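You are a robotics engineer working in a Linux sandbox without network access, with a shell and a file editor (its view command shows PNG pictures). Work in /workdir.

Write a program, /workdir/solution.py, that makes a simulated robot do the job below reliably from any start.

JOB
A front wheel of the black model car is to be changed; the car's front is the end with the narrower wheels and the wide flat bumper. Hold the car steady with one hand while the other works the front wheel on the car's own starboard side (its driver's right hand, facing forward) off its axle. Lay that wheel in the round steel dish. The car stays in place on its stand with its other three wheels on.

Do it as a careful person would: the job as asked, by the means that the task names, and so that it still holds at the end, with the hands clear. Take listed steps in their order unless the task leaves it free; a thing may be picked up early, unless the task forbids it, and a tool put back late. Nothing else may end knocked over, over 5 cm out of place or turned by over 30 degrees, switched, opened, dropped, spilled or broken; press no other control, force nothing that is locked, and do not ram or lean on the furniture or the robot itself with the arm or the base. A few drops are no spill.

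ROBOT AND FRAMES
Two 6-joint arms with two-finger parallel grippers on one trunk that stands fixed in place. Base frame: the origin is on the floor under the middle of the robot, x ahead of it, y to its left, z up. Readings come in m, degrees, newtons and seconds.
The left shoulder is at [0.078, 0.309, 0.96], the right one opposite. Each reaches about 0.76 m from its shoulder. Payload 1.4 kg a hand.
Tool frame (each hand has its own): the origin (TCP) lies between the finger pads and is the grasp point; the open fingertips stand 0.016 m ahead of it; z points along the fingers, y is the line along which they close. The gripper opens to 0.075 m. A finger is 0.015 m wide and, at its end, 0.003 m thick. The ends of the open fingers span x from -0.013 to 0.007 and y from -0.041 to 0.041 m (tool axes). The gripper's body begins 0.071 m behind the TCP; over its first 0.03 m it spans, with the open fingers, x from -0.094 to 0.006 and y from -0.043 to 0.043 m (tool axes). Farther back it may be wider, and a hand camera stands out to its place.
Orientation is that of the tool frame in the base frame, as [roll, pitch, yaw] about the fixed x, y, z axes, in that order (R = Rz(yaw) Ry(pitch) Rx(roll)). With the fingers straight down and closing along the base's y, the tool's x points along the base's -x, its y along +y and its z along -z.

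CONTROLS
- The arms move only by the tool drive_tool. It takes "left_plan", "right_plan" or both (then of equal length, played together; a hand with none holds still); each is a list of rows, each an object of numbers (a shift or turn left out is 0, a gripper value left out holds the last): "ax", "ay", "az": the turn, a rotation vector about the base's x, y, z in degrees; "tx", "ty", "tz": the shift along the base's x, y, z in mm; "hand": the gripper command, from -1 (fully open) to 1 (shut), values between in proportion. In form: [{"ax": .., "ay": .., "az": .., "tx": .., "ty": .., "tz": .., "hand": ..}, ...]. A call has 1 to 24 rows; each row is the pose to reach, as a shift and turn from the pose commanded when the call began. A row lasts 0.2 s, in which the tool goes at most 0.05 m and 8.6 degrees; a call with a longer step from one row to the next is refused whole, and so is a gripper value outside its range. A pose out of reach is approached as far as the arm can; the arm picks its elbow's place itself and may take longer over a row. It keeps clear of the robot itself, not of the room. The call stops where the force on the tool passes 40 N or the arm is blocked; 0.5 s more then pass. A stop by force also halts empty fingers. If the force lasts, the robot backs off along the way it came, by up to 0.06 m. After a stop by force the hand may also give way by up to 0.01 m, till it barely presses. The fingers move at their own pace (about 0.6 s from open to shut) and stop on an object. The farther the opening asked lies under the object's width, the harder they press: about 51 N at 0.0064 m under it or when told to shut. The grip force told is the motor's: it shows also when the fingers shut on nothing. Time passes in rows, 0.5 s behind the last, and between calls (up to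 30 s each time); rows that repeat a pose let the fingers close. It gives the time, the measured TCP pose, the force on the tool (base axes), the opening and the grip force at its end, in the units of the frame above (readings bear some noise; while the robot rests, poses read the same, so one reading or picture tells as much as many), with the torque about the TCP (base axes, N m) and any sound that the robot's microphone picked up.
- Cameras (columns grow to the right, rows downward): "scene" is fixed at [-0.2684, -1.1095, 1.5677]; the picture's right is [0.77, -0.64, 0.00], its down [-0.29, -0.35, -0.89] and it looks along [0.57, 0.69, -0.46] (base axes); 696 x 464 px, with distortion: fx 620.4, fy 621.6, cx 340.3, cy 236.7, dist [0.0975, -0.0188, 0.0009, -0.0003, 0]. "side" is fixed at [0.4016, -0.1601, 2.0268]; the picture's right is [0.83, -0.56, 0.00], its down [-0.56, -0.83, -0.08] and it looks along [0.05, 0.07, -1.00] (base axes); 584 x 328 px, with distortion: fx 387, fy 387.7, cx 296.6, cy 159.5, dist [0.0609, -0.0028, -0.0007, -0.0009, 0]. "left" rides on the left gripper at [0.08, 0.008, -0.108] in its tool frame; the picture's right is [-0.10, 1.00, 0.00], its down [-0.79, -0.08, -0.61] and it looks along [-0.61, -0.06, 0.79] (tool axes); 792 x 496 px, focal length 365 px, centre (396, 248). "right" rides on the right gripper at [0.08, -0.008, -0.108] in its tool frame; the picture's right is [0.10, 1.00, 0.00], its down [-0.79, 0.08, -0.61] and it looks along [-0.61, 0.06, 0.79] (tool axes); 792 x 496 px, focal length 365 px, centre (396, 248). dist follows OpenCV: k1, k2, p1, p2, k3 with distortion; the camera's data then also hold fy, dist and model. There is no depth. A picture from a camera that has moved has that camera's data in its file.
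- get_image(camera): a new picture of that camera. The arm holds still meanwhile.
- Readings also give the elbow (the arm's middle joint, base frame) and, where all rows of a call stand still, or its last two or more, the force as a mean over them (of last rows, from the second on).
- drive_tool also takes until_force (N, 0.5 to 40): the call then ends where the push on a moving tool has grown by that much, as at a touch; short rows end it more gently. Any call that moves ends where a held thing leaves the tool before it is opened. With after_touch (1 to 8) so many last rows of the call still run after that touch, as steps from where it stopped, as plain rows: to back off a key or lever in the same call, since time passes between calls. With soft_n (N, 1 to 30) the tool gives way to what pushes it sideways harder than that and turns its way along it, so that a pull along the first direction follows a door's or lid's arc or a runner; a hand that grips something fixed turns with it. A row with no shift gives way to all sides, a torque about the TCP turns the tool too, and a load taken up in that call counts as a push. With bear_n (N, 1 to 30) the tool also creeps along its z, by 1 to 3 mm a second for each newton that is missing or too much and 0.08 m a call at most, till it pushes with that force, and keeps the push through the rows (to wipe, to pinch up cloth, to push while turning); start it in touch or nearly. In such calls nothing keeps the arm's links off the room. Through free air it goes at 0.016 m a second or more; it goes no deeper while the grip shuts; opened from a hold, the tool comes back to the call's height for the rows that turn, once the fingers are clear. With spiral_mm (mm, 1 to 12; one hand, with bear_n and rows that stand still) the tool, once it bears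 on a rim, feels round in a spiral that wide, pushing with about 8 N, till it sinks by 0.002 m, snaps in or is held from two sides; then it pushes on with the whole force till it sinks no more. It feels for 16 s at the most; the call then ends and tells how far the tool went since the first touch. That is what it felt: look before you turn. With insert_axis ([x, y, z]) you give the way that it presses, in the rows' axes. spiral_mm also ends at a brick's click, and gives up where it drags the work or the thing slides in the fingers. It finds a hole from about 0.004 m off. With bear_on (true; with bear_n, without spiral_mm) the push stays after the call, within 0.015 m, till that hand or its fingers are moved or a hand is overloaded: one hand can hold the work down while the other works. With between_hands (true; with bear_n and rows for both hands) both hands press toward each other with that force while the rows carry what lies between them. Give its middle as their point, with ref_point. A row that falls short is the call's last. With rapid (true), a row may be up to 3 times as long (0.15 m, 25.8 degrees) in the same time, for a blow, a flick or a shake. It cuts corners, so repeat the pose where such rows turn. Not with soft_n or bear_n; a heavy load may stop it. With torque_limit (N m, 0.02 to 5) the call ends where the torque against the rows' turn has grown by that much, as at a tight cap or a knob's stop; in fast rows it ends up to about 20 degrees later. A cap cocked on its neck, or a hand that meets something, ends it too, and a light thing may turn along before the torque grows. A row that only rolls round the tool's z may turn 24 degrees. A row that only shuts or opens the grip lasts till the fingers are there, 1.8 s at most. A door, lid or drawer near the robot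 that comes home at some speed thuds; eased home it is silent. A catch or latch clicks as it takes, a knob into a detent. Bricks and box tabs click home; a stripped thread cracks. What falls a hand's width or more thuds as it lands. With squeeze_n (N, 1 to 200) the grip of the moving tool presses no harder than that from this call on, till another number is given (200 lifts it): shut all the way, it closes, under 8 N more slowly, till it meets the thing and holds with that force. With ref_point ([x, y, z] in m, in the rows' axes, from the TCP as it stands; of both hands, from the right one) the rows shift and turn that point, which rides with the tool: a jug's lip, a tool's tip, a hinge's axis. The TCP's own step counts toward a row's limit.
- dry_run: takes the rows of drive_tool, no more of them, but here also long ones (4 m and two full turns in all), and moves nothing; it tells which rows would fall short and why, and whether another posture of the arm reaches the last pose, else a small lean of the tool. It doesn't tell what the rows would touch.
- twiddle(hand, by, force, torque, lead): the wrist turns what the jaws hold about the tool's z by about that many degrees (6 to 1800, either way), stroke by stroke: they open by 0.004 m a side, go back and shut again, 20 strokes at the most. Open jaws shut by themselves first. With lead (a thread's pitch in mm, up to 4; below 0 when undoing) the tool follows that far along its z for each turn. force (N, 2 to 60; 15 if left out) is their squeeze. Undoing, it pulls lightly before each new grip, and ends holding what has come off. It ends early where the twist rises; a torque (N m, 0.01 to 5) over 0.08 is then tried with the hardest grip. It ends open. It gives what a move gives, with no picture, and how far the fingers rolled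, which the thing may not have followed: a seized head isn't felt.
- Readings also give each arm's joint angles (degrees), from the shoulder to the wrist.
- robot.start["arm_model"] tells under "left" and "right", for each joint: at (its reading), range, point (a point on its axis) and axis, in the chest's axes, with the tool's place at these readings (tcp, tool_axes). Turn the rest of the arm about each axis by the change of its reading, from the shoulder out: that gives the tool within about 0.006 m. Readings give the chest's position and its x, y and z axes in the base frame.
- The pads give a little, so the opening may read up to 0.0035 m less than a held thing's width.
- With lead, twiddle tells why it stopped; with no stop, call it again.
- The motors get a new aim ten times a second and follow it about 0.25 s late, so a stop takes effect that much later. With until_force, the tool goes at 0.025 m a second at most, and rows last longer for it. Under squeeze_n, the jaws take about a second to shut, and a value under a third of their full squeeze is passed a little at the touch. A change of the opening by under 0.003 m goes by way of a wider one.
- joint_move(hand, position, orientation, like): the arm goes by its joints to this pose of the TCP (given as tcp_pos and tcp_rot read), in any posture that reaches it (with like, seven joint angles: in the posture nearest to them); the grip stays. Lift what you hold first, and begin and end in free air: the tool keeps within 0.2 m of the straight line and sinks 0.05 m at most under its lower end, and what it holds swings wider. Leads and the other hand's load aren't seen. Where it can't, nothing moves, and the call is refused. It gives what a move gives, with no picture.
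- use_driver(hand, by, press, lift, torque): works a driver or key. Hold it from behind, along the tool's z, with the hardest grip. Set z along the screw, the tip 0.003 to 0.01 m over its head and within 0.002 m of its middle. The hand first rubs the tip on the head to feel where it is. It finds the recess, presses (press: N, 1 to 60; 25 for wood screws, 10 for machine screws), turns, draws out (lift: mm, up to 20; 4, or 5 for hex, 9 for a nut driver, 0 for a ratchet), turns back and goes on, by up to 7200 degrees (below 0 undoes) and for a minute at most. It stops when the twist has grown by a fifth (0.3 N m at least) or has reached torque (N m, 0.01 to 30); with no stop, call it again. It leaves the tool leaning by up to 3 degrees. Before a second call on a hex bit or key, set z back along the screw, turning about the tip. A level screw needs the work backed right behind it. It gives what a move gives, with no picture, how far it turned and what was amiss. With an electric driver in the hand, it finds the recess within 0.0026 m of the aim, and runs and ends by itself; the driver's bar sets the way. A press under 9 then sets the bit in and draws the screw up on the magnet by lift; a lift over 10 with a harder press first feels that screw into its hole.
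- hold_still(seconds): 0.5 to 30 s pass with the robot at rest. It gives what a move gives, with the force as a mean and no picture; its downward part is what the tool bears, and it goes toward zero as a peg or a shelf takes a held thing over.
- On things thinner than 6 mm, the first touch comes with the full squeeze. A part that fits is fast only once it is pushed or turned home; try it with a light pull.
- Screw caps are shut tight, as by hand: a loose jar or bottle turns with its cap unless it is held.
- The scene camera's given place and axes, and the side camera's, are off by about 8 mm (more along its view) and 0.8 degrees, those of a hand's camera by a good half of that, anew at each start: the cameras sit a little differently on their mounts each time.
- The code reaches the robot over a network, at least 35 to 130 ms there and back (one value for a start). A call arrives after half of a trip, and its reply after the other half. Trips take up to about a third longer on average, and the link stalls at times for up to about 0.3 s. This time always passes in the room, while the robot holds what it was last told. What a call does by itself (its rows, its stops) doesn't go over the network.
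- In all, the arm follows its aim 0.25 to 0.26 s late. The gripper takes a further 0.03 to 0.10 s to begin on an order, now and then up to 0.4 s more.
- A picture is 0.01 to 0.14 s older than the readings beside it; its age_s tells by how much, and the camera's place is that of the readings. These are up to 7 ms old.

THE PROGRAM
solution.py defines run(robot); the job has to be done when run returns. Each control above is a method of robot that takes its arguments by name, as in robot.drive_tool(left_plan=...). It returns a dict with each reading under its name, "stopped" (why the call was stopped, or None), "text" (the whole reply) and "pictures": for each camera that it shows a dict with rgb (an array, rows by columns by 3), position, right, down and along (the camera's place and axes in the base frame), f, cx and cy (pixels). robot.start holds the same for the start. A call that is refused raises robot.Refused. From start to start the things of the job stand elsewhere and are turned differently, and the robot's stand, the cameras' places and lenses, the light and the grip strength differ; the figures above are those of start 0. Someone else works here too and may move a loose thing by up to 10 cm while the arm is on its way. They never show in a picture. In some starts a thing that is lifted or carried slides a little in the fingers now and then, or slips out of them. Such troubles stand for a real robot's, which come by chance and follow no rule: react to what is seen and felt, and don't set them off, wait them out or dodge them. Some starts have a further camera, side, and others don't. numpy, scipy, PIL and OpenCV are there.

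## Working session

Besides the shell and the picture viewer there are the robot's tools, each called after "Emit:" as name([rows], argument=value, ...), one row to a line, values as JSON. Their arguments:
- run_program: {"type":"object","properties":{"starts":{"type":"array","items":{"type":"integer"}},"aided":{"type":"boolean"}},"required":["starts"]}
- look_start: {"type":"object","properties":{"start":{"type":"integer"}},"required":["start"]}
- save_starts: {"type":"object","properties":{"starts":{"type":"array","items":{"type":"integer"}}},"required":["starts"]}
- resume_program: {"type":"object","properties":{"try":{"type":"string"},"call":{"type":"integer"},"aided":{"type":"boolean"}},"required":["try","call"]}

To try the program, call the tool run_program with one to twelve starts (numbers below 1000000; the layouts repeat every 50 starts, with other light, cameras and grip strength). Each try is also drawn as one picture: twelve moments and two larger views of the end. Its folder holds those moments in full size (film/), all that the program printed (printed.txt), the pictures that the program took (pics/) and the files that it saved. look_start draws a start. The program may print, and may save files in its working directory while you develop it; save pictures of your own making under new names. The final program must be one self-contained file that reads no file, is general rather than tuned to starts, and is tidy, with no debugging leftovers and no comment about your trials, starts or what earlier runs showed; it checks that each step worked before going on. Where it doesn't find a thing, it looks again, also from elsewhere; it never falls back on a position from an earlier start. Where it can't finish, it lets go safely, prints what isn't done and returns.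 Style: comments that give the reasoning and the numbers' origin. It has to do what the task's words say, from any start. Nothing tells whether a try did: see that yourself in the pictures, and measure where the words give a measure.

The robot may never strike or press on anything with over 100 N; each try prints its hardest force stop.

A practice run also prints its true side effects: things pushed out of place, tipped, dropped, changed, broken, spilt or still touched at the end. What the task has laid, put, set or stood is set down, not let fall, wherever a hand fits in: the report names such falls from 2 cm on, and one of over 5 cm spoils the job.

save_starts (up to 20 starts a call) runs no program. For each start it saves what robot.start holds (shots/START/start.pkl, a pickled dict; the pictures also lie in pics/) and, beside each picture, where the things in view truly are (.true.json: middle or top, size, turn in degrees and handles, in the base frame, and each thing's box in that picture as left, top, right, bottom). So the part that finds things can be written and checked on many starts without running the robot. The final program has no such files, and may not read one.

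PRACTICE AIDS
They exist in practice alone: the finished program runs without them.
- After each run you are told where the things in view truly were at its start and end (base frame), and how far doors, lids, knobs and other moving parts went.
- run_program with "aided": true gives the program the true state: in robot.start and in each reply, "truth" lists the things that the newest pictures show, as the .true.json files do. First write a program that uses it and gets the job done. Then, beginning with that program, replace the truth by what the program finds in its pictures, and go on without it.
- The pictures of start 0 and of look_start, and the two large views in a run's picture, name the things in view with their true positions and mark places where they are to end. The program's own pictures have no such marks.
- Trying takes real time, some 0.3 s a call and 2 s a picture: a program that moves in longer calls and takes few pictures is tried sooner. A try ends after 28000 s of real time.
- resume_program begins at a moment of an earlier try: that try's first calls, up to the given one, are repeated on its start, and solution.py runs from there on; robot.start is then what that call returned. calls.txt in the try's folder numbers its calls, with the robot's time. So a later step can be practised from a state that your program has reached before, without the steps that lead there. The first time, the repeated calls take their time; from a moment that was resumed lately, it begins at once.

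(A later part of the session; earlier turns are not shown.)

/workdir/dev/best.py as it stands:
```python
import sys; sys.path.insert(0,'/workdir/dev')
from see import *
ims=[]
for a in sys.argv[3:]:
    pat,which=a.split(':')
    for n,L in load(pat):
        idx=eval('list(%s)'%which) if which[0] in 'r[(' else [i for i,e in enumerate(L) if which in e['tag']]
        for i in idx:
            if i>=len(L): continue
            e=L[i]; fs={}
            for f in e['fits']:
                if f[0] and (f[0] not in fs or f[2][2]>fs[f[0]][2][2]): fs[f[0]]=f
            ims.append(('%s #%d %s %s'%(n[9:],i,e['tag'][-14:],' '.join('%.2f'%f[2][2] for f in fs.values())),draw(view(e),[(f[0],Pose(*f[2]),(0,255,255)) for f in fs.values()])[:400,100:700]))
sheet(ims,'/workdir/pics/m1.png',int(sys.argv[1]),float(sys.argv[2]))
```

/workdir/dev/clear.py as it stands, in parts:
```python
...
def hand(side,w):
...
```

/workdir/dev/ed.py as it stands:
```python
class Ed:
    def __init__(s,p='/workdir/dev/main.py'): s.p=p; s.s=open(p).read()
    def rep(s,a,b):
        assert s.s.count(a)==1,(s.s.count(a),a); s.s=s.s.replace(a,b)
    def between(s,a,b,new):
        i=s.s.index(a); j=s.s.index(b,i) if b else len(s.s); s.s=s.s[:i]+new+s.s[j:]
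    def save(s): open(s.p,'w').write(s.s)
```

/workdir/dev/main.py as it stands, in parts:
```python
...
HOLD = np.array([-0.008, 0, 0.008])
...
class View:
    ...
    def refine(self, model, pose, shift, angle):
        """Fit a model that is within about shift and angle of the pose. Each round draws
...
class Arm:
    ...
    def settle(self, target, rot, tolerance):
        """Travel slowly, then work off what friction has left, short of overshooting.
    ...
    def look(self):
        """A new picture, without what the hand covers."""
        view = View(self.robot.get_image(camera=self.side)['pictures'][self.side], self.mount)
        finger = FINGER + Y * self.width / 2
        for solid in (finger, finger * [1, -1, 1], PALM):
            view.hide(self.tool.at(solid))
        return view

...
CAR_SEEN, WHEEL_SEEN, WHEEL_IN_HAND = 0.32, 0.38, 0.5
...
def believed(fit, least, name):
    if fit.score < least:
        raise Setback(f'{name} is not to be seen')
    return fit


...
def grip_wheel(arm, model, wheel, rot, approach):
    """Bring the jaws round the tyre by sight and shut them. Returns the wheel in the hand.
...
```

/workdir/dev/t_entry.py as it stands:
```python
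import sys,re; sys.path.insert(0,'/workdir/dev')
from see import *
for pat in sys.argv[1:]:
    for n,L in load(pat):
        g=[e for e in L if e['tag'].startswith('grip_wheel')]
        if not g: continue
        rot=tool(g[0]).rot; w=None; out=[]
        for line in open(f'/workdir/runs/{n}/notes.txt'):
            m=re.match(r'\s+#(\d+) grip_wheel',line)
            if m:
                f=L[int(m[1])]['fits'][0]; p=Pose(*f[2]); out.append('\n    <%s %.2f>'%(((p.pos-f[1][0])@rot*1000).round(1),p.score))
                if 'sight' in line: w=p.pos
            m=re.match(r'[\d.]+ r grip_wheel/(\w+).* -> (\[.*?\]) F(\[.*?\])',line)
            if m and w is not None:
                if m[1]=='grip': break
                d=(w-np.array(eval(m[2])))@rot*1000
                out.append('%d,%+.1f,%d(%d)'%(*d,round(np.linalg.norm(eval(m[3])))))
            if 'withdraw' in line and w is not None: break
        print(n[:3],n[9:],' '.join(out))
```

Emit:
run_program(starts=[319,325,341,303,306,307], aided=true)

```text
start 319: the program ran to its end; ended at 92 s after 69 calls; force stops 0; side effects: none; picture: runs/046_start319/film.png
truly, at the start (base frame, m): model car middle [0.584, 0.069, 0.936], turned -90.0 degrees; steel parts dish middle [0.578, -0.362, 0.871], turned 90.0 degrees; rear wheel middle [0.462, 0.244, 0.901], turned -86.0 degrees; right rear battery strap middle [0.493, 0.133, 0.896], turned -90.0 degrees; pack A connector middle [0.493, 0.084, 0.907], turned to -0.0 degrees (shut 0.0, open 40.0); front wheel middle [0.478, -0.047, 0.896], turned -86.0 degrees; right battery plug middle [0.494, 0.06, 0.907], turned 3.0 degrees; battery pack middle [0.488, 0.098, 0.9], turned -87.0 degrees; pliers middle [0.496, -0.177, 0.857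], turned -153.0 degrees; pinion gear middle [0.523, 0.168, 0.91], turned to -0.0 degrees (shut 0.0, open 360.0); spur gear middle [0.518, 0.201, 0.906], turned to 0.0 degrees (shut 0.0, open 360.0); right front battery strap middle [0.499, 0.04, 0.895], turned -90.0 degrees; body clip middle [0.531, -0.096, 0.914], turned -65.0 degrees; pliers handle middle [0.489, -0.208, 0.858], turned to 0.0 degrees (shut 0.0, open 32.0); right body post middle [0.535, -0.095, 0.909], turned to -0.0 degrees (shut -90.0, open 90.0); cooling fan middle [0.572, 0.086, 0.916], turned to 0.0 degrees (shut 0.0, open 360.0)
truly, at the end (base frame, m): model car middle [0.586, 0.069, 0.936], turned -90.0 degrees; right front axle middle [0.474, -0.049, 0.896], turned to 28.2 degrees (shut 0.0, open 360.0); steel parts dish middle [0.578, -0.362, 0.871], turned 90.0 degrees; rear wheel middle [0.462, 0.242, 0.901], turned -86.0 degrees; right rear battery strap middle [0.494, 0.131, 0.896], turned -90.0 degrees; pack A connector middle [0.494, 0.083, 0.907], turned to -0.0 degrees (shut 0.0, open 40.0); pinion gear middle [0.524, 0.167, 0.91], turned to 163.1 degrees (shut 0.0, open 360.0); spur gear middle [0.518, 0.2, 0.906], turned to -56.5 degrees (shut 0.0, open 360.0); right battery plug middle [0.496, 0.058, 0.907], turned 4.0 degrees; battery pack middle [0.489, 0.097, 0.9], turned -86.0 degrees; red battery lead middle [0.496, 0.027, 0.908]; right front battery strap middle [0.5, 0.038, 0.895], turned -90.0 degrees; black battery lead middle [0.502, 0.027, 0.909]; car power switch middle [0.541, 0.036, 0.915], slid to 0.0 (shut 0.0, open 0.004); cooling fan middle [0.573, 0.085, 0.916], turned to -0.0 degrees (shut 0.0, open 360.0); right steering knuckle middle [0.486, -0.048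, 0.896], turned to -0.2 degrees (shut -14.0, open 14.0)
truly, parts that move: pack A connector turns from 0 (shut) to 40 (open) degrees: -0 at the start, -0 to -0 on the way, -0 at the end; pinion gear turns from 0 (shut) to 360 (open) degrees: -0 at the start, -0 to 163.1 on the way, 163.1 at the end; spur gear turns from 0 (shut) to 360 (open) degrees: 0 at the start, -56.5 to 0 on the way, -56.5 at the end; pliers handle turns from 0 (shut) to 32 (open) degrees: 0 at the start, 0 to 0 on the way, 0 at the end; right body post turns from -90 (shut) to 90 (open) degrees: -0 at the start, -0 to -0 on the way, -0 at the end; cooling fan turns from 0 (shut) to 360 (open) degrees: 0 at the start, 0 to 0 on the way, -0 at the end; right front axle turns from 0 (shut) to 360 (open) degrees: -0 at the start, -0 to 28.4 on the way, 28.2 at the end; right rear axle turns from 0 (shut) to 360 (open) degrees: -0 at the start, -0 to -0 on the way, -0 at the end
The starboard front wheel is off the car and lies in the dish.

start 325: the program ran to its end; ended at 93 s after 68 calls; force stops 0; side effects: none; picture: runs/046_start325/film.png
truly, at the start (base frame, m): model car middle [0.534, 0.119, 0.936], turned -90.0 degrees; right front axle middle [0.422, 0.003, 0.896], turned to -0.0 degrees (shut 0.0, open 360.0); steel parts dish middle [0.474, -0.369, 0.871], turned 14.0 degrees; right rear battery strap middle [0.443, 0.183, 0.896], turned -90.0 degrees; pack A connector middle [0.443, 0.134, 0.907], turned to -0.0 degrees (shut 0.0, open 40.0); right battery plug middle [0.444, 0.11, 0.907], turned 4.0 degrees; rear wheel middle [0.412, 0.294, 0.901], turned -86.0 degrees; battery pack middle [0.438, 0.148, 0.9], turned -86.0 degrees; right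 front battery strap middle [0.449, 0.09, 0.895], turned -90.0 degrees; pinion gear middle [0.473, 0.218, 0.91], turned to -0.0 degrees (shut 0.0, open 360.0); spur gear middle [0.468, 0.251, 0.906], turned to 0.0 degrees (shut 0.0, open 360.0); pliers middle [0.446, -0.127, 0.857], turned -153.0 degrees; front wheel middle [0.428, 0.003, 0.896], turned -86.0 degrees; car power switch middle [0.49, 0.087, 0.915], slid to 0.0 (shut 0.0, open 0.004); pliers handle middle [0.439, -0.158, 0.858], turned to 0.0 degrees (shut 0.0, open 32.0); body clip middle [0.481, -0.046, 0.914], turned -65.0 degrees
truly, at the end (base frame, m): model car middle [0.536, 0.118, 0.936], turned -89.0 degrees; right front axle middle [0.425, 0.001, 0.896], turned to 37.0 degrees (shut 0.0, open 360.0); steel parts dish middle [0.474, -0.369, 0.871], turned 14.0 degrees; pack A connector middle [0.444, 0.133, 0.907], turned to -0.0 degrees (shut 0.0, open 40.0); right rear battery strap middle [0.444, 0.181, 0.896], turned -89.0 degrees; red battery lead middle [0.446, 0.077, 0.907]; black battery lead middle [0.452, 0.077, 0.909]; battery pack middle [0.439, 0.146, 0.9], turned -86.0 degrees; pinion gear middle [0.474, 0.217, 0.91], turned to 213.9 degrees (shut 0.0, open 360.0); right front battery strap middle [0.451, 0.088, 0.895], turned -89.0 degrees; rear wheel middle [0.412, 0.292, 0.901], turned -86.0 degrees; spur gear middle [0.468, 0.25, 0.906], turned to -74.0 degrees (shut 0.0, open 360.0); front wheel middle [0.473, -0.366, 0.881], turned -132.0 degrees; car power switch middle [0.492, 0.085, 0.915], slid to 0.0 (shut 0.0, open 0.004); right steering knuckle middle [0.436, 0.001, 0.896], turned to -1.5 degrees (shut -14.0, open 14.0); car stand middle [0.523, 0.117, 0.863],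 turned -90.0 degrees
truly, parts that move: right front axle turns from 0 (shut) to 360 (open) degrees: -0 at the start, -0 to 37.4 on the way, 37 at the end; pack A connector turns from 0 (shut) to 40 (open) degrees: -0 at the start, -0 to -0 on the way, -0 at the end; pinion gear turns from 0 (shut) to 360 (open) degrees: -0 at the start, -0 to 213.9 on the way, 213.9 at the end; spur gear turns from 0 (shut) to 360 (open) degrees: 0 at the start, -74 to 0 on the way, -74 at the end; car power switch slides from 0 (shut) to 4 (open) mm: 0 at the start, 0 to 0 on the way, 0 at the end; pliers handle turns from 0 (shut) to 32 (open) degrees: 0 at the start, 0 to 0 on the way, 0 at the end; right body post turns from -90 (shut) to 90 (open) degrees: -0 at the start, -0 to -0 on the way, -0 at the end; cooling fan turns from 0 (shut) to 360 (open) degrees: 0 at the start, 0 to 0 on the way, 0 at the end
The starboard front wheel is off the car and lies in the dish.

start 341: the program ran to its end; ended at 92 s after 70 calls; force stops 0; side effects: none; picture: runs/046_start341/film.png
truly, at the start (base frame, m): model car middle [0.634, 0.019, 0.936], turned -90.0 degrees; right front axle middle [0.522, -0.098, 0.896], turned to -0.0 degrees (shut 0.0, open 360.0); steel parts dish middle [0.655, -0.466, 0.871], turned 108.0 degrees; right rear axle middle [0.508, 0.194, 0.901], turned to -0.0 degrees (shut 0.0, open 360.0); rear wheel middle [0.512, 0.194, 0.901], turned -86.0 degrees; front wheel middle [0.528, -0.097, 0.896], turned -86.0 degrees; right rear battery strap middle [0.543, 0.083, 0.896], turned -90.0 degrees; right steering knuckle middle [0.534, -0.097, 0.896], turned to 0.0 degrees (shut -14.0, open 14.0); pack A connector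 middle [0.543, 0.034, 0.907], turned to -0.0 degrees (shut 0.0, open 40.0); battery pack middle [0.538, 0.048, 0.9], turned -87.0 degrees; spur gear middle [0.568, 0.151, 0.906], turned to 0.0 degrees (shut 0.0, open 360.0); pliers middle [0.546, -0.227, 0.857], turned -153.0 degrees; right battery plug middle [0.544, 0.01, 0.907], turned 3.0 degrees; pinion gear middle [0.573, 0.118, 0.91], turned to -0.0 degrees (shut 0.0, open 360.0); body clip middle [0.581, -0.146, 0.914], turned -65.0 degrees; red battery lead middle [0.544, -0.021, 0.908]
truly, at the end (base frame, m): model car middle [0.636, 0.018, 0.936], turned -89.0 degrees; right front axle middle [0.524, -0.099, 0.896], turned to 33.6 degrees (shut 0.0, open 360.0); steel parts dish middle [0.654, -0.467, 0.871], turned 107.0 degrees; rear wheel middle [0.512, 0.192, 0.901], turned -86.0 degrees; right rear battery strap middle [0.544, 0.081, 0.896], turned -89.0 degrees; spur gear middle [0.568, 0.15, 0.906], turned to -67.2 degrees (shut 0.0, open 360.0); pinion gear middle [0.574, 0.116, 0.91], turned to 194.0 degrees (shut 0.0, open 360.0); pack A connector middle [0.544, 0.033, 0.907], turned to -0.0 degrees (shut 0.0, open 40.0); battery pack middle [0.539, 0.046, 0.9], turned -86.0 degrees; right battery plug middle [0.546, 0.008, 0.907], turned 4.0 degrees; red battery lead middle [0.546, -0.023, 0.907]; right front battery strap middle [0.55, -0.012, 0.895], turned -89.0 degrees; black battery lead middle [0.552, -0.023, 0.909]; pliers handle middle [0.539, -0.258, 0.858], turned to 0.0 degrees (shut 0.0, open 32.0); pliers middle [0.546, -0.227, 0.857], turned -153.0 degrees; car power switch middle [0.591, -0.015, 0.915], slid to 0.0 (shut 0.0, open 0.004)
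truly, parts that move: right front axle turns from 0 (shut) to 360 (open) degrees: -0 at the start, -0 to 33.6 on the way, 33.6 at the end; right rear axle turns from 0 (shut) to 360 (open) degrees: -0 at the start, -0 to -0 on the way, -0 at the end; right steering knuckle turns from -14 (shut) to 14 (open) degrees: 0 at the start, -0.4 to 0 on the way, -0.4 at the end; pack A connector turns from 0 (shut) to 40 (open) degrees: -0 at the start, -0 to -0 on the way, -0 at the end; spur gear turns from 0 (shut) to 360 (open) degrees: 0 at the start, -67.2 to 0 on the way, -67.2 at the end; pinion gear turns from 0 (shut) to 360 (open) degrees: -0 at the start, -0 to 194 on the way, 194 at the end; pliers handle turns from 0 (shut) to 32 (open) degrees: 0 at the start, 0 to 0 on the way, 0 at the end; right body post turns from -90 (shut) to 90 (open) degrees: -0 at the start, -0 to -0 on the way, -0 at the end
The starboard front wheel is off the car and lies in the dish.

start 303: the program ran to its end; ended at 92 s after 70 calls; force stops 0; side effects: none; picture: runs/046_start303/film.png
truly, at the start (base frame, m): model car middle [0.584, 0.069, 0.936], turned -90.0 degrees; steel parts dish middle [0.603, -0.398, 0.871], turned -8.0 degrees; pliers middle [0.496, -0.177, 0.857], turned -153.0 degrees; front wheel middle [0.478, -0.047, 0.896], turned -86.0 degrees; pliers handle middle [0.489, -0.208, 0.858], turned to 0.0 degrees (shut 0.0, open 32.0); body clip middle [0.531, -0.096, 0.914], turned -65.0 degrees; right body post middle [0.535, -0.095, 0.909], turned to -0.0 degrees (shut -90.0, open 90.0); red battery lead middle [0.494, 0.029, 0.908]; right front battery strap middle [0.499, 0.04, 0.895], turned -90.0 degrees; right battery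 plug middle [0.494, 0.06, 0.907], turned 3.0 degrees; rear wheel middle [0.462, 0.244, 0.901], turned -86.0 degrees; car power switch middle [0.54, 0.037, 0.915], slid to 0.0 (shut 0.0, open 0.004); pack A connector middle [0.493, 0.084, 0.907], turned to -0.0 degrees (shut 0.0, open 40.0); battery pack middle [0.488, 0.098, 0.9], turned -87.0 degrees; body clip middle [0.624, -0.087, 0.914], turned -144.0 degrees; left body post middle [0.626, -0.091, 0.909], turned to -0.0 degrees (shut -90.0, open 90.0)
truly, at the end (base frame, m): model car middle [0.585, 0.069, 0.936], turned -90.0 degrees; right front axle middle [0.474, -0.049, 0.896], turned to 23.7 degrees (shut 0.0, open 360.0); steel parts dish middle [0.603, -0.398, 0.871], turned -8.0 degrees; rear wheel middle [0.462, 0.242, 0.901], turned -86.0 degrees; right rear battery strap middle [0.494, 0.131, 0.896], turned -90.0 degrees; pack A connector middle [0.494, 0.083, 0.907], turned to -0.0 degrees (shut 0.0, open 40.0); pinion gear middle [0.524, 0.167, 0.91], turned to 136.7 degrees (shut 0.0, open 360.0); spur gear middle [0.518, 0.2, 0.906], turned to -47.3 degrees (shut 0.0, open 360.0); right battery plug middle [0.495, 0.058, 0.907], turned 4.0 degrees; battery pack middle [0.489, 0.097, 0.9], turned -86.0 degrees; red battery lead middle [0.496, 0.027, 0.908]; black battery lead middle [0.502, 0.027, 0.909]; right front battery strap middle [0.5, 0.038, 0.895], turned -90.0 degrees; car power switch middle [0.541, 0.036, 0.915], slid to 0.0 (shut 0.0, open 0.004); cooling fan middle [0.573, 0.085, 0.916], turned to 0.0 degrees (shut 0.0, open 360.0); right steering knuckle middle [0.485, -0.048, 0.896], turned to -0.8 degrees (shut -14.0, open 14.0)
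truly, parts that move: pliers handle turns from 0 (shut) to 32 (open) degrees: 0 at the start, 0 to 0 on the way, 0 at the end; right body post turns from -90 (shut) to 90 (open) degrees: -0 at the start, -0 to -0 on the way, -0 at the end; car power switch slides from 0 (shut) to 4 (open) mm: 0 at the start, 0 to 0 on the way, 0 at the end; pack A connector turns from 0 (shut) to 40 (open) degrees: -0 at the start, -0 to -0 on the way, -0 at the end; left body post turns from -90 (shut) to 90 (open) degrees: -0 at the start, -0 to -0 on the way, 0 at the end; spur gear turns from 0 (shut) to 360 (open) degrees: 0 at the start, -47.3 to 0 on the way, -47.3 at the end; pinion gear turns from 0 (shut) to 360 (open) degrees: -0 at the start, -0 to 136.7 on the way, 136.7 at the end; right front axle turns from 0 (shut) to 360 (open) degrees: -0 at the start, -0 to 24 on the way, 23.7 at the end
The starboard front wheel is off the car and lies in the dish.

start 306: the program ran to its end; ended at 93 s after 69 calls; force stops 0; side effects: none; picture: runs/046_start306/film.png
truly, at the start (base frame, m): model car middle [0.534, 0.019, 0.936], turned -90.0 degrees; right front axle middle [0.422, -0.097, 0.896], turned to -0.0 degrees (shut 0.0, open 360.0); steel parts dish middle [0.529, -0.547, 0.871], turned 26.0 degrees; front wheel middle [0.428, -0.097, 0.896], turned -86.0 degrees; body clip middle [0.481, -0.146, 0.914], turned -65.0 degrees; pliers middle [0.446, -0.227, 0.857], turned -153.0 degrees; right body post middle [0.485, -0.145, 0.909], turned to -0.0 degrees (shut -90.0, open 90.0); pliers handle middle [0.439, -0.258, 0.858], turned to 0.0 degrees (shut 0.0, open 32.0); right front battery strap middle [0.449, -0.01, 0.895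], turned -90.0 degrees; right battery plug middle [0.444, 0.01, 0.907], turned 3.0 degrees; pack A connector middle [0.443, 0.034, 0.907], turned to -0.0 degrees (shut 0.0, open 40.0); battery pack middle [0.438, 0.048, 0.9], turned -87.0 degrees; rear wheel middle [0.412, 0.194, 0.901], turned -86.0 degrees; body clip middle [0.574, -0.137, 0.914], turned -144.0 degrees; left body post middle [0.576, -0.141, 0.909], turned to -0.0 degrees (shut -90.0, open 90.0); right rear battery strap middle [0.443, 0.083, 0.896], turned -90.0 degrees
truly, at the end (base frame, m): model car middle [0.536, 0.019, 0.936], turned -90.0 degrees; right front axle middle [0.424, -0.099, 0.896], turned to 39.0 degrees (shut 0.0, open 360.0); steel parts dish middle [0.529, -0.547, 0.871], turned 26.0 degrees; rear wheel middle [0.412, 0.192, 0.901], turned -86.0 degrees; spur gear middle [0.468, 0.15, 0.906], turned to -78.1 degrees (shut 0.0, open 360.0); pinion gear middle [0.474, 0.117, 0.91], turned to 225.6 degrees (shut 0.0, open 360.0); right rear battery strap middle [0.444, 0.081, 0.896], turned -90.0 degrees; pack A connector middle [0.444, 0.033, 0.907], turned to -0.0 degrees (shut 0.0, open 40.0); battery pack middle [0.439, 0.047, 0.9], turned -86.0 degrees; right battery plug middle [0.446, 0.008, 0.907], turned 4.0 degrees; red battery lead middle [0.446, -0.022, 0.907]; right front battery strap middle [0.45, -0.011, 0.895], turned -90.0 degrees; black battery lead middle [0.452, -0.022, 0.909]; car power switch middle [0.491, -0.014, 0.915], slid to 0.0 (shut 0.0, open 0.004); pliers handle middle [0.439, -0.258, 0.858], turned to 0.0 degrees (shut 0.0, open 32.0); pliers middle [0.446, -0.227, 0.857], turned -153.0 degrees
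truly, parts that move: right front axle turns from 0 (shut) to 360 (open) degrees: -0 at the start, -0 to 39 on the way, 39 at the end; right body post turns from -90 (shut) to 90 (open) degrees: -0 at the start, -0 to -0 on the way, 0 at the end; pliers handle turns from 0 (shut) to 32 (open) degrees: 0 at the start, 0 to 0 on the way, 0 at the end; pack A connector turns from 0 (shut) to 40 (open) degrees: -0 at the start, -0 to -0 on the way, -0 at the end; left body post turns from -90 (shut) to 90 (open) degrees: -0 at the start, -0 to -0 on the way, 0 at the end; spur gear turns from 0 (shut) to 360 (open) degrees: 0 at the start, -78.1 to 0 on the way, -78.1 at the end; pinion gear turns from 0 (shut) to 360 (open) degrees: -0 at the start, -0 to 225.6 on the way, 225.6 at the end; car power switch slides from 0 (shut) to 4 (open) mm: 0 at the start, 0 to 0 on the way, 0 at the end
The starboard front wheel is off the car and lies in the dish.

start 307: the program ran to its end; ended at 92 s after 71 calls; force stops 0; side effects: none; picture: runs/046_start307/film.png
truly, at the start (base frame, m): model car middle [0.534, 0.069, 0.936], turned -90.0 degrees; right front axle middle [0.422, -0.047, 0.896], turned to -0.0 degrees (shut 0.0, open 360.0); steel parts dish middle [0.532, -0.392, 0.871], turned 169.0 degrees; rear wheel middle [0.412, 0.244, 0.901], turned -86.0 degrees; right rear battery strap middle [0.443, 0.133, 0.896], turned -90.0 degrees; pack A connector middle [0.443, 0.084, 0.907], turned to -0.0 degrees (shut 0.0, open 40.0); pliers middle [0.446, -0.177, 0.857], turned -153.0 degrees; pinion gear middle [0.473, 0.168, 0.91], turned to -0.0 degrees (shut 0.0, open 360.0); battery pack middle [0.438, 0.098, 0.9], turned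 -87.0 degrees; right battery plug middle [0.444, 0.06, 0.907], turned 3.0 degrees; spur gear middle [0.468, 0.201, 0.906], turned to 0.0 degrees (shut 0.0, open 360.0); front wheel middle [0.428, -0.047, 0.896], turned -86.0 degrees; body clip middle [0.481, -0.096, 0.914], turned -65.0 degrees; pliers handle middle [0.439, -0.208, 0.858], turned to 0.0 degrees (shut 0.0, open 32.0); red battery lead middle [0.444, 0.029, 0.908]; right front battery strap middle [0.449, 0.04, 0.895], turned -90.0 degrees
truly, at the end (base frame, m): model car middle [0.536, 0.068, 0.936], turned -89.0 degrees; right front axle middle [0.425, -0.049, 0.896], turned to 33.3 degrees (shut 0.0, open 360.0); steel parts dish middle [0.532, -0.392, 0.871], turned 169.0 degrees; rear wheel middle [0.412, 0.242, 0.901], turned -86.0 degrees; right rear battery strap middle [0.444, 0.131, 0.896], turned -89.0 degrees; pack A connector middle [0.444, 0.083, 0.907], turned to -0.0 degrees (shut 0.0, open 40.0); pinion gear middle [0.474, 0.167, 0.91], turned to 192.2 degrees (shut 0.0, open 360.0); spur gear middle [0.468, 0.2, 0.906], turned to -66.5 degrees (shut 0.0, open 360.0); right battery plug middle [0.446, 0.058, 0.907], turned 4.0 degrees; battery pack middle [0.439, 0.096, 0.9], turned -86.0 degrees; red battery lead middle [0.446, 0.027, 0.907]; black battery lead middle [0.452, 0.027, 0.909]; right front battery strap middle [0.45, 0.038, 0.895], turned -89.0 degrees; car power switch middle [0.492, 0.035, 0.915], slid to 0.0 (shut 0.0, open 0.004); cooling fan middle [0.523, 0.085, 0.916], turned to 0.0 degrees (shut 0.0, open 360.0); front wheel middle [0.533, -0.389, 0.881], turned -138.0 degrees
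truly, parts that move: right front axle turns from 0 (shut) to 360 (open) degrees: -0 at the start, -0 to 33.5 on the way, 33.3 at the end; pack A connector turns from 0 (shut) to 40 (open) degrees: -0 at the start, -0 to -0 on the way, -0 at the end; pinion gear turns from 0 (shut) to 360 (open) degrees: -0 at the start, -0 to 192.2 on the way, 192.2 at the end; spur gear turns from 0 (shut) to 360 (open) degrees: 0 at the start, -66.5 to 0 on the way, -66.5 at the end; pliers handle turns from 0 (shut) to 32 (open) degrees: 0 at the start, 0 to 0 on the way, 0 at the end; right body post turns from -90 (shut) to 90 (open) degrees: -0 at the start, -0 to -0 on the way, 0 at the end; right rear axle turns from 0 (shut) to 360 (open) degrees: -0 at the start, -0 to -0 on the way, -0 at the end; car power switch slides from 0 (shut) to 4 (open) mm: 0 at the start, 0 to 0 on the way, 0 at the end
The starboard front wheel is off the car and lies in the dish.
```

```bash
cd /workdir && python dev/t_entry.py '046_*'; python dev/best.py 4 0.55 '046_start319:grip_wheel' '046_start306:grip_wheel'
```

```text
046 303 
    <[ 0.2 -0.6  0.5] 0.67> 11,-2.2,46(4) 11,-0.2,48(4) 22,-0.5,18(6) 20,+1.0,16(4) 
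    <[ 2.  -0.6  2. ] 0.65> -5,+0.9,7(5) -8,+0.5,8(3) 
    <[ 3.6  1.6 -0.8] 0.66> -7,+0.3,6(5) 
    <[ 0.1  0.  -0.7] 0.66>
046 306 
    <[ 0.  -0.4  0.8] 0.56> 11,-2.0,46(8) 12,-1.6,48(6) 12,+0.6,50(3) 22,+1.3,19(3) 21,+0.8,15(5) 
    <[-0.9  1.6 -1.5] 0.54> -8,+1.4,7(5) 
    <[-0.2  2.   0.3] 0.56> -8,+0.7,7(2) 
    <[-0.   0.2 -0.8] 0.52>
046 307 
    <[ 0.6 -1.2  0.8] 0.68> 11,-2.3,47(6) 13,-1.7,48(4) 12,-0.0,49(3) 21,+1.0,21(6) 19,+1.8,16(4) 20,-0.4,14(1) 
    <[0.8 0.6 1.6] 0.62> -6,+1.3,7(4) 
    <[ 2.5  0.8 -0.9] 0.64> -9,+1.8,8(6) -7,-0.8,7(3) 
    <[-0.1 -0.5 -0. ] 0.63>
046 319 
    <[ 0.4 -0.5 -2.1] 0.66> 8,-0.9,45(4) 11,-0.9,49(5) 24,+0.3,19(5) 19,+2.2,16(4) 22,-0.2,14(4) 
    <[-0.8 -2.  -0.1] 0.53> -9,+2.0,7(4) -9,+1.7,7(3) -8,-0.5,6(3) 
    <[ 1.   1.8 -0.3] 0.61>
046 325 
    <[-0.1 -1.   0.2] 0.71> 10,-0.8,46(3) 12,-0.3,48(6) 23,+0.3,18(4) 21,-0.6,16(5) 
    <[0.9 0.7 2.4] 0.62> -8,+0.4,7(4) 
    <[2.2 2.  0.1] 0.65> -7,+2.1,6(5) -8,+0.7,7(3) 
    <[ 1.1  0.1 -0.8] 0.62>
046 341 
    <[ 0.3  0.2 -0.2] 0.64> 10,-0.9,45(4) 10,-0.1,49(4) 24,-0.4,20(4) 22,+0.3,15(5) 
    <[ 1.1 -1.2 -0.7] 0.47> -7,+0.2,8(6) 
    <[ 1.8  2.3 -0.5] 0.61> -9,+2.1,7(3) -9,+1.2,6(3) -9,+0.3,7(2) -9,+0.6,7(2) -8,+0.3,7(3) 
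    <[-0.7  0.1 -1.1] 0.67>
```

View /workdir/pics/m1.png

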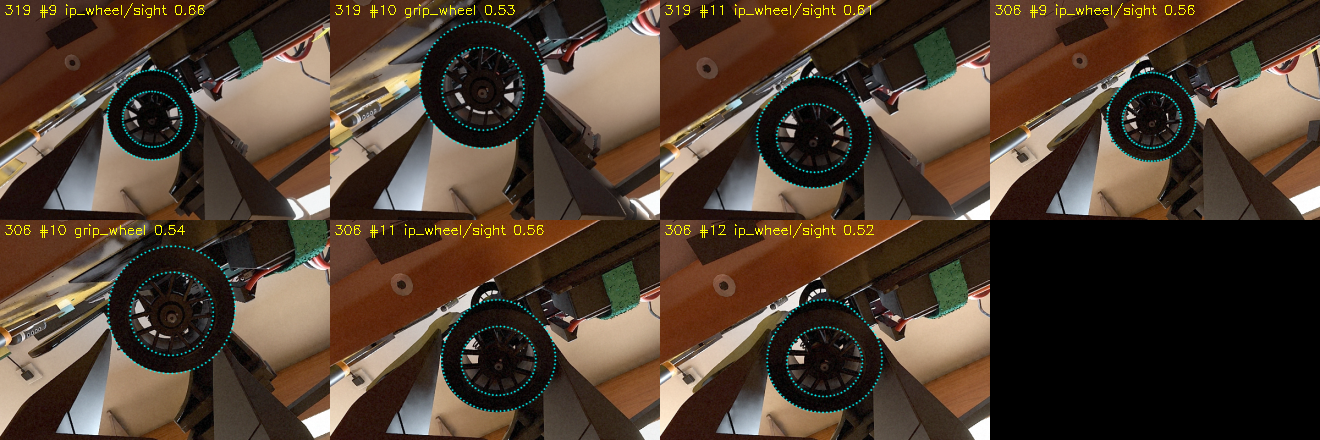

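```bash
cd /workdir && python - <<'E'
import sys; sys.path.insert(0,'dev')
from ed import Ed
e=Ed()
e.between('def grip_wheel','    for _ in range(3):\n        wheel = sight','''def grip_wheel(arm, model, wheel, rot, approach):
    """Bring the jaws round the tyre by sight and shut them. Returns the wheel in the hand.

    Going straight in, a fingertip that is 3 mm off would butt against the wheel's face. So
    the jaws go in well to one side, where the round tyre leaves them a centimetre, and
    slide onto the diameter from there: if they touch then, they only glance."""
    aside = np.cross(rot @ Y, wheel.rot @ X)
    aside *= np.sign(aside @ rot @ [-1, 0, -2])  # toward the hand's body
    before = -approach * 0.036  # the fingertips are 10 mm short of the tyre

    def sight(wheel, offset):
        arm.settle(wheel.pos - rot @ HOLD + offset, rot, 0.0015)
        found = believed(arm.look().refine(model, wheel, 0.004, 2), WHEEL_SEEN, 'the wheel')
        return wheel._replace(pos=found.pos)

    first_seen = sight(wheel, before)
    arm.settle(first_seen.pos - rot @ HOLD + before + aside * 0.036, rot, 0.004)
    wheel = sight(first_seen, aside * 0.023)
''')
e.save()
E
cat dev/main.py dev/harness.py > solution.py
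```

```text
(no output)
```

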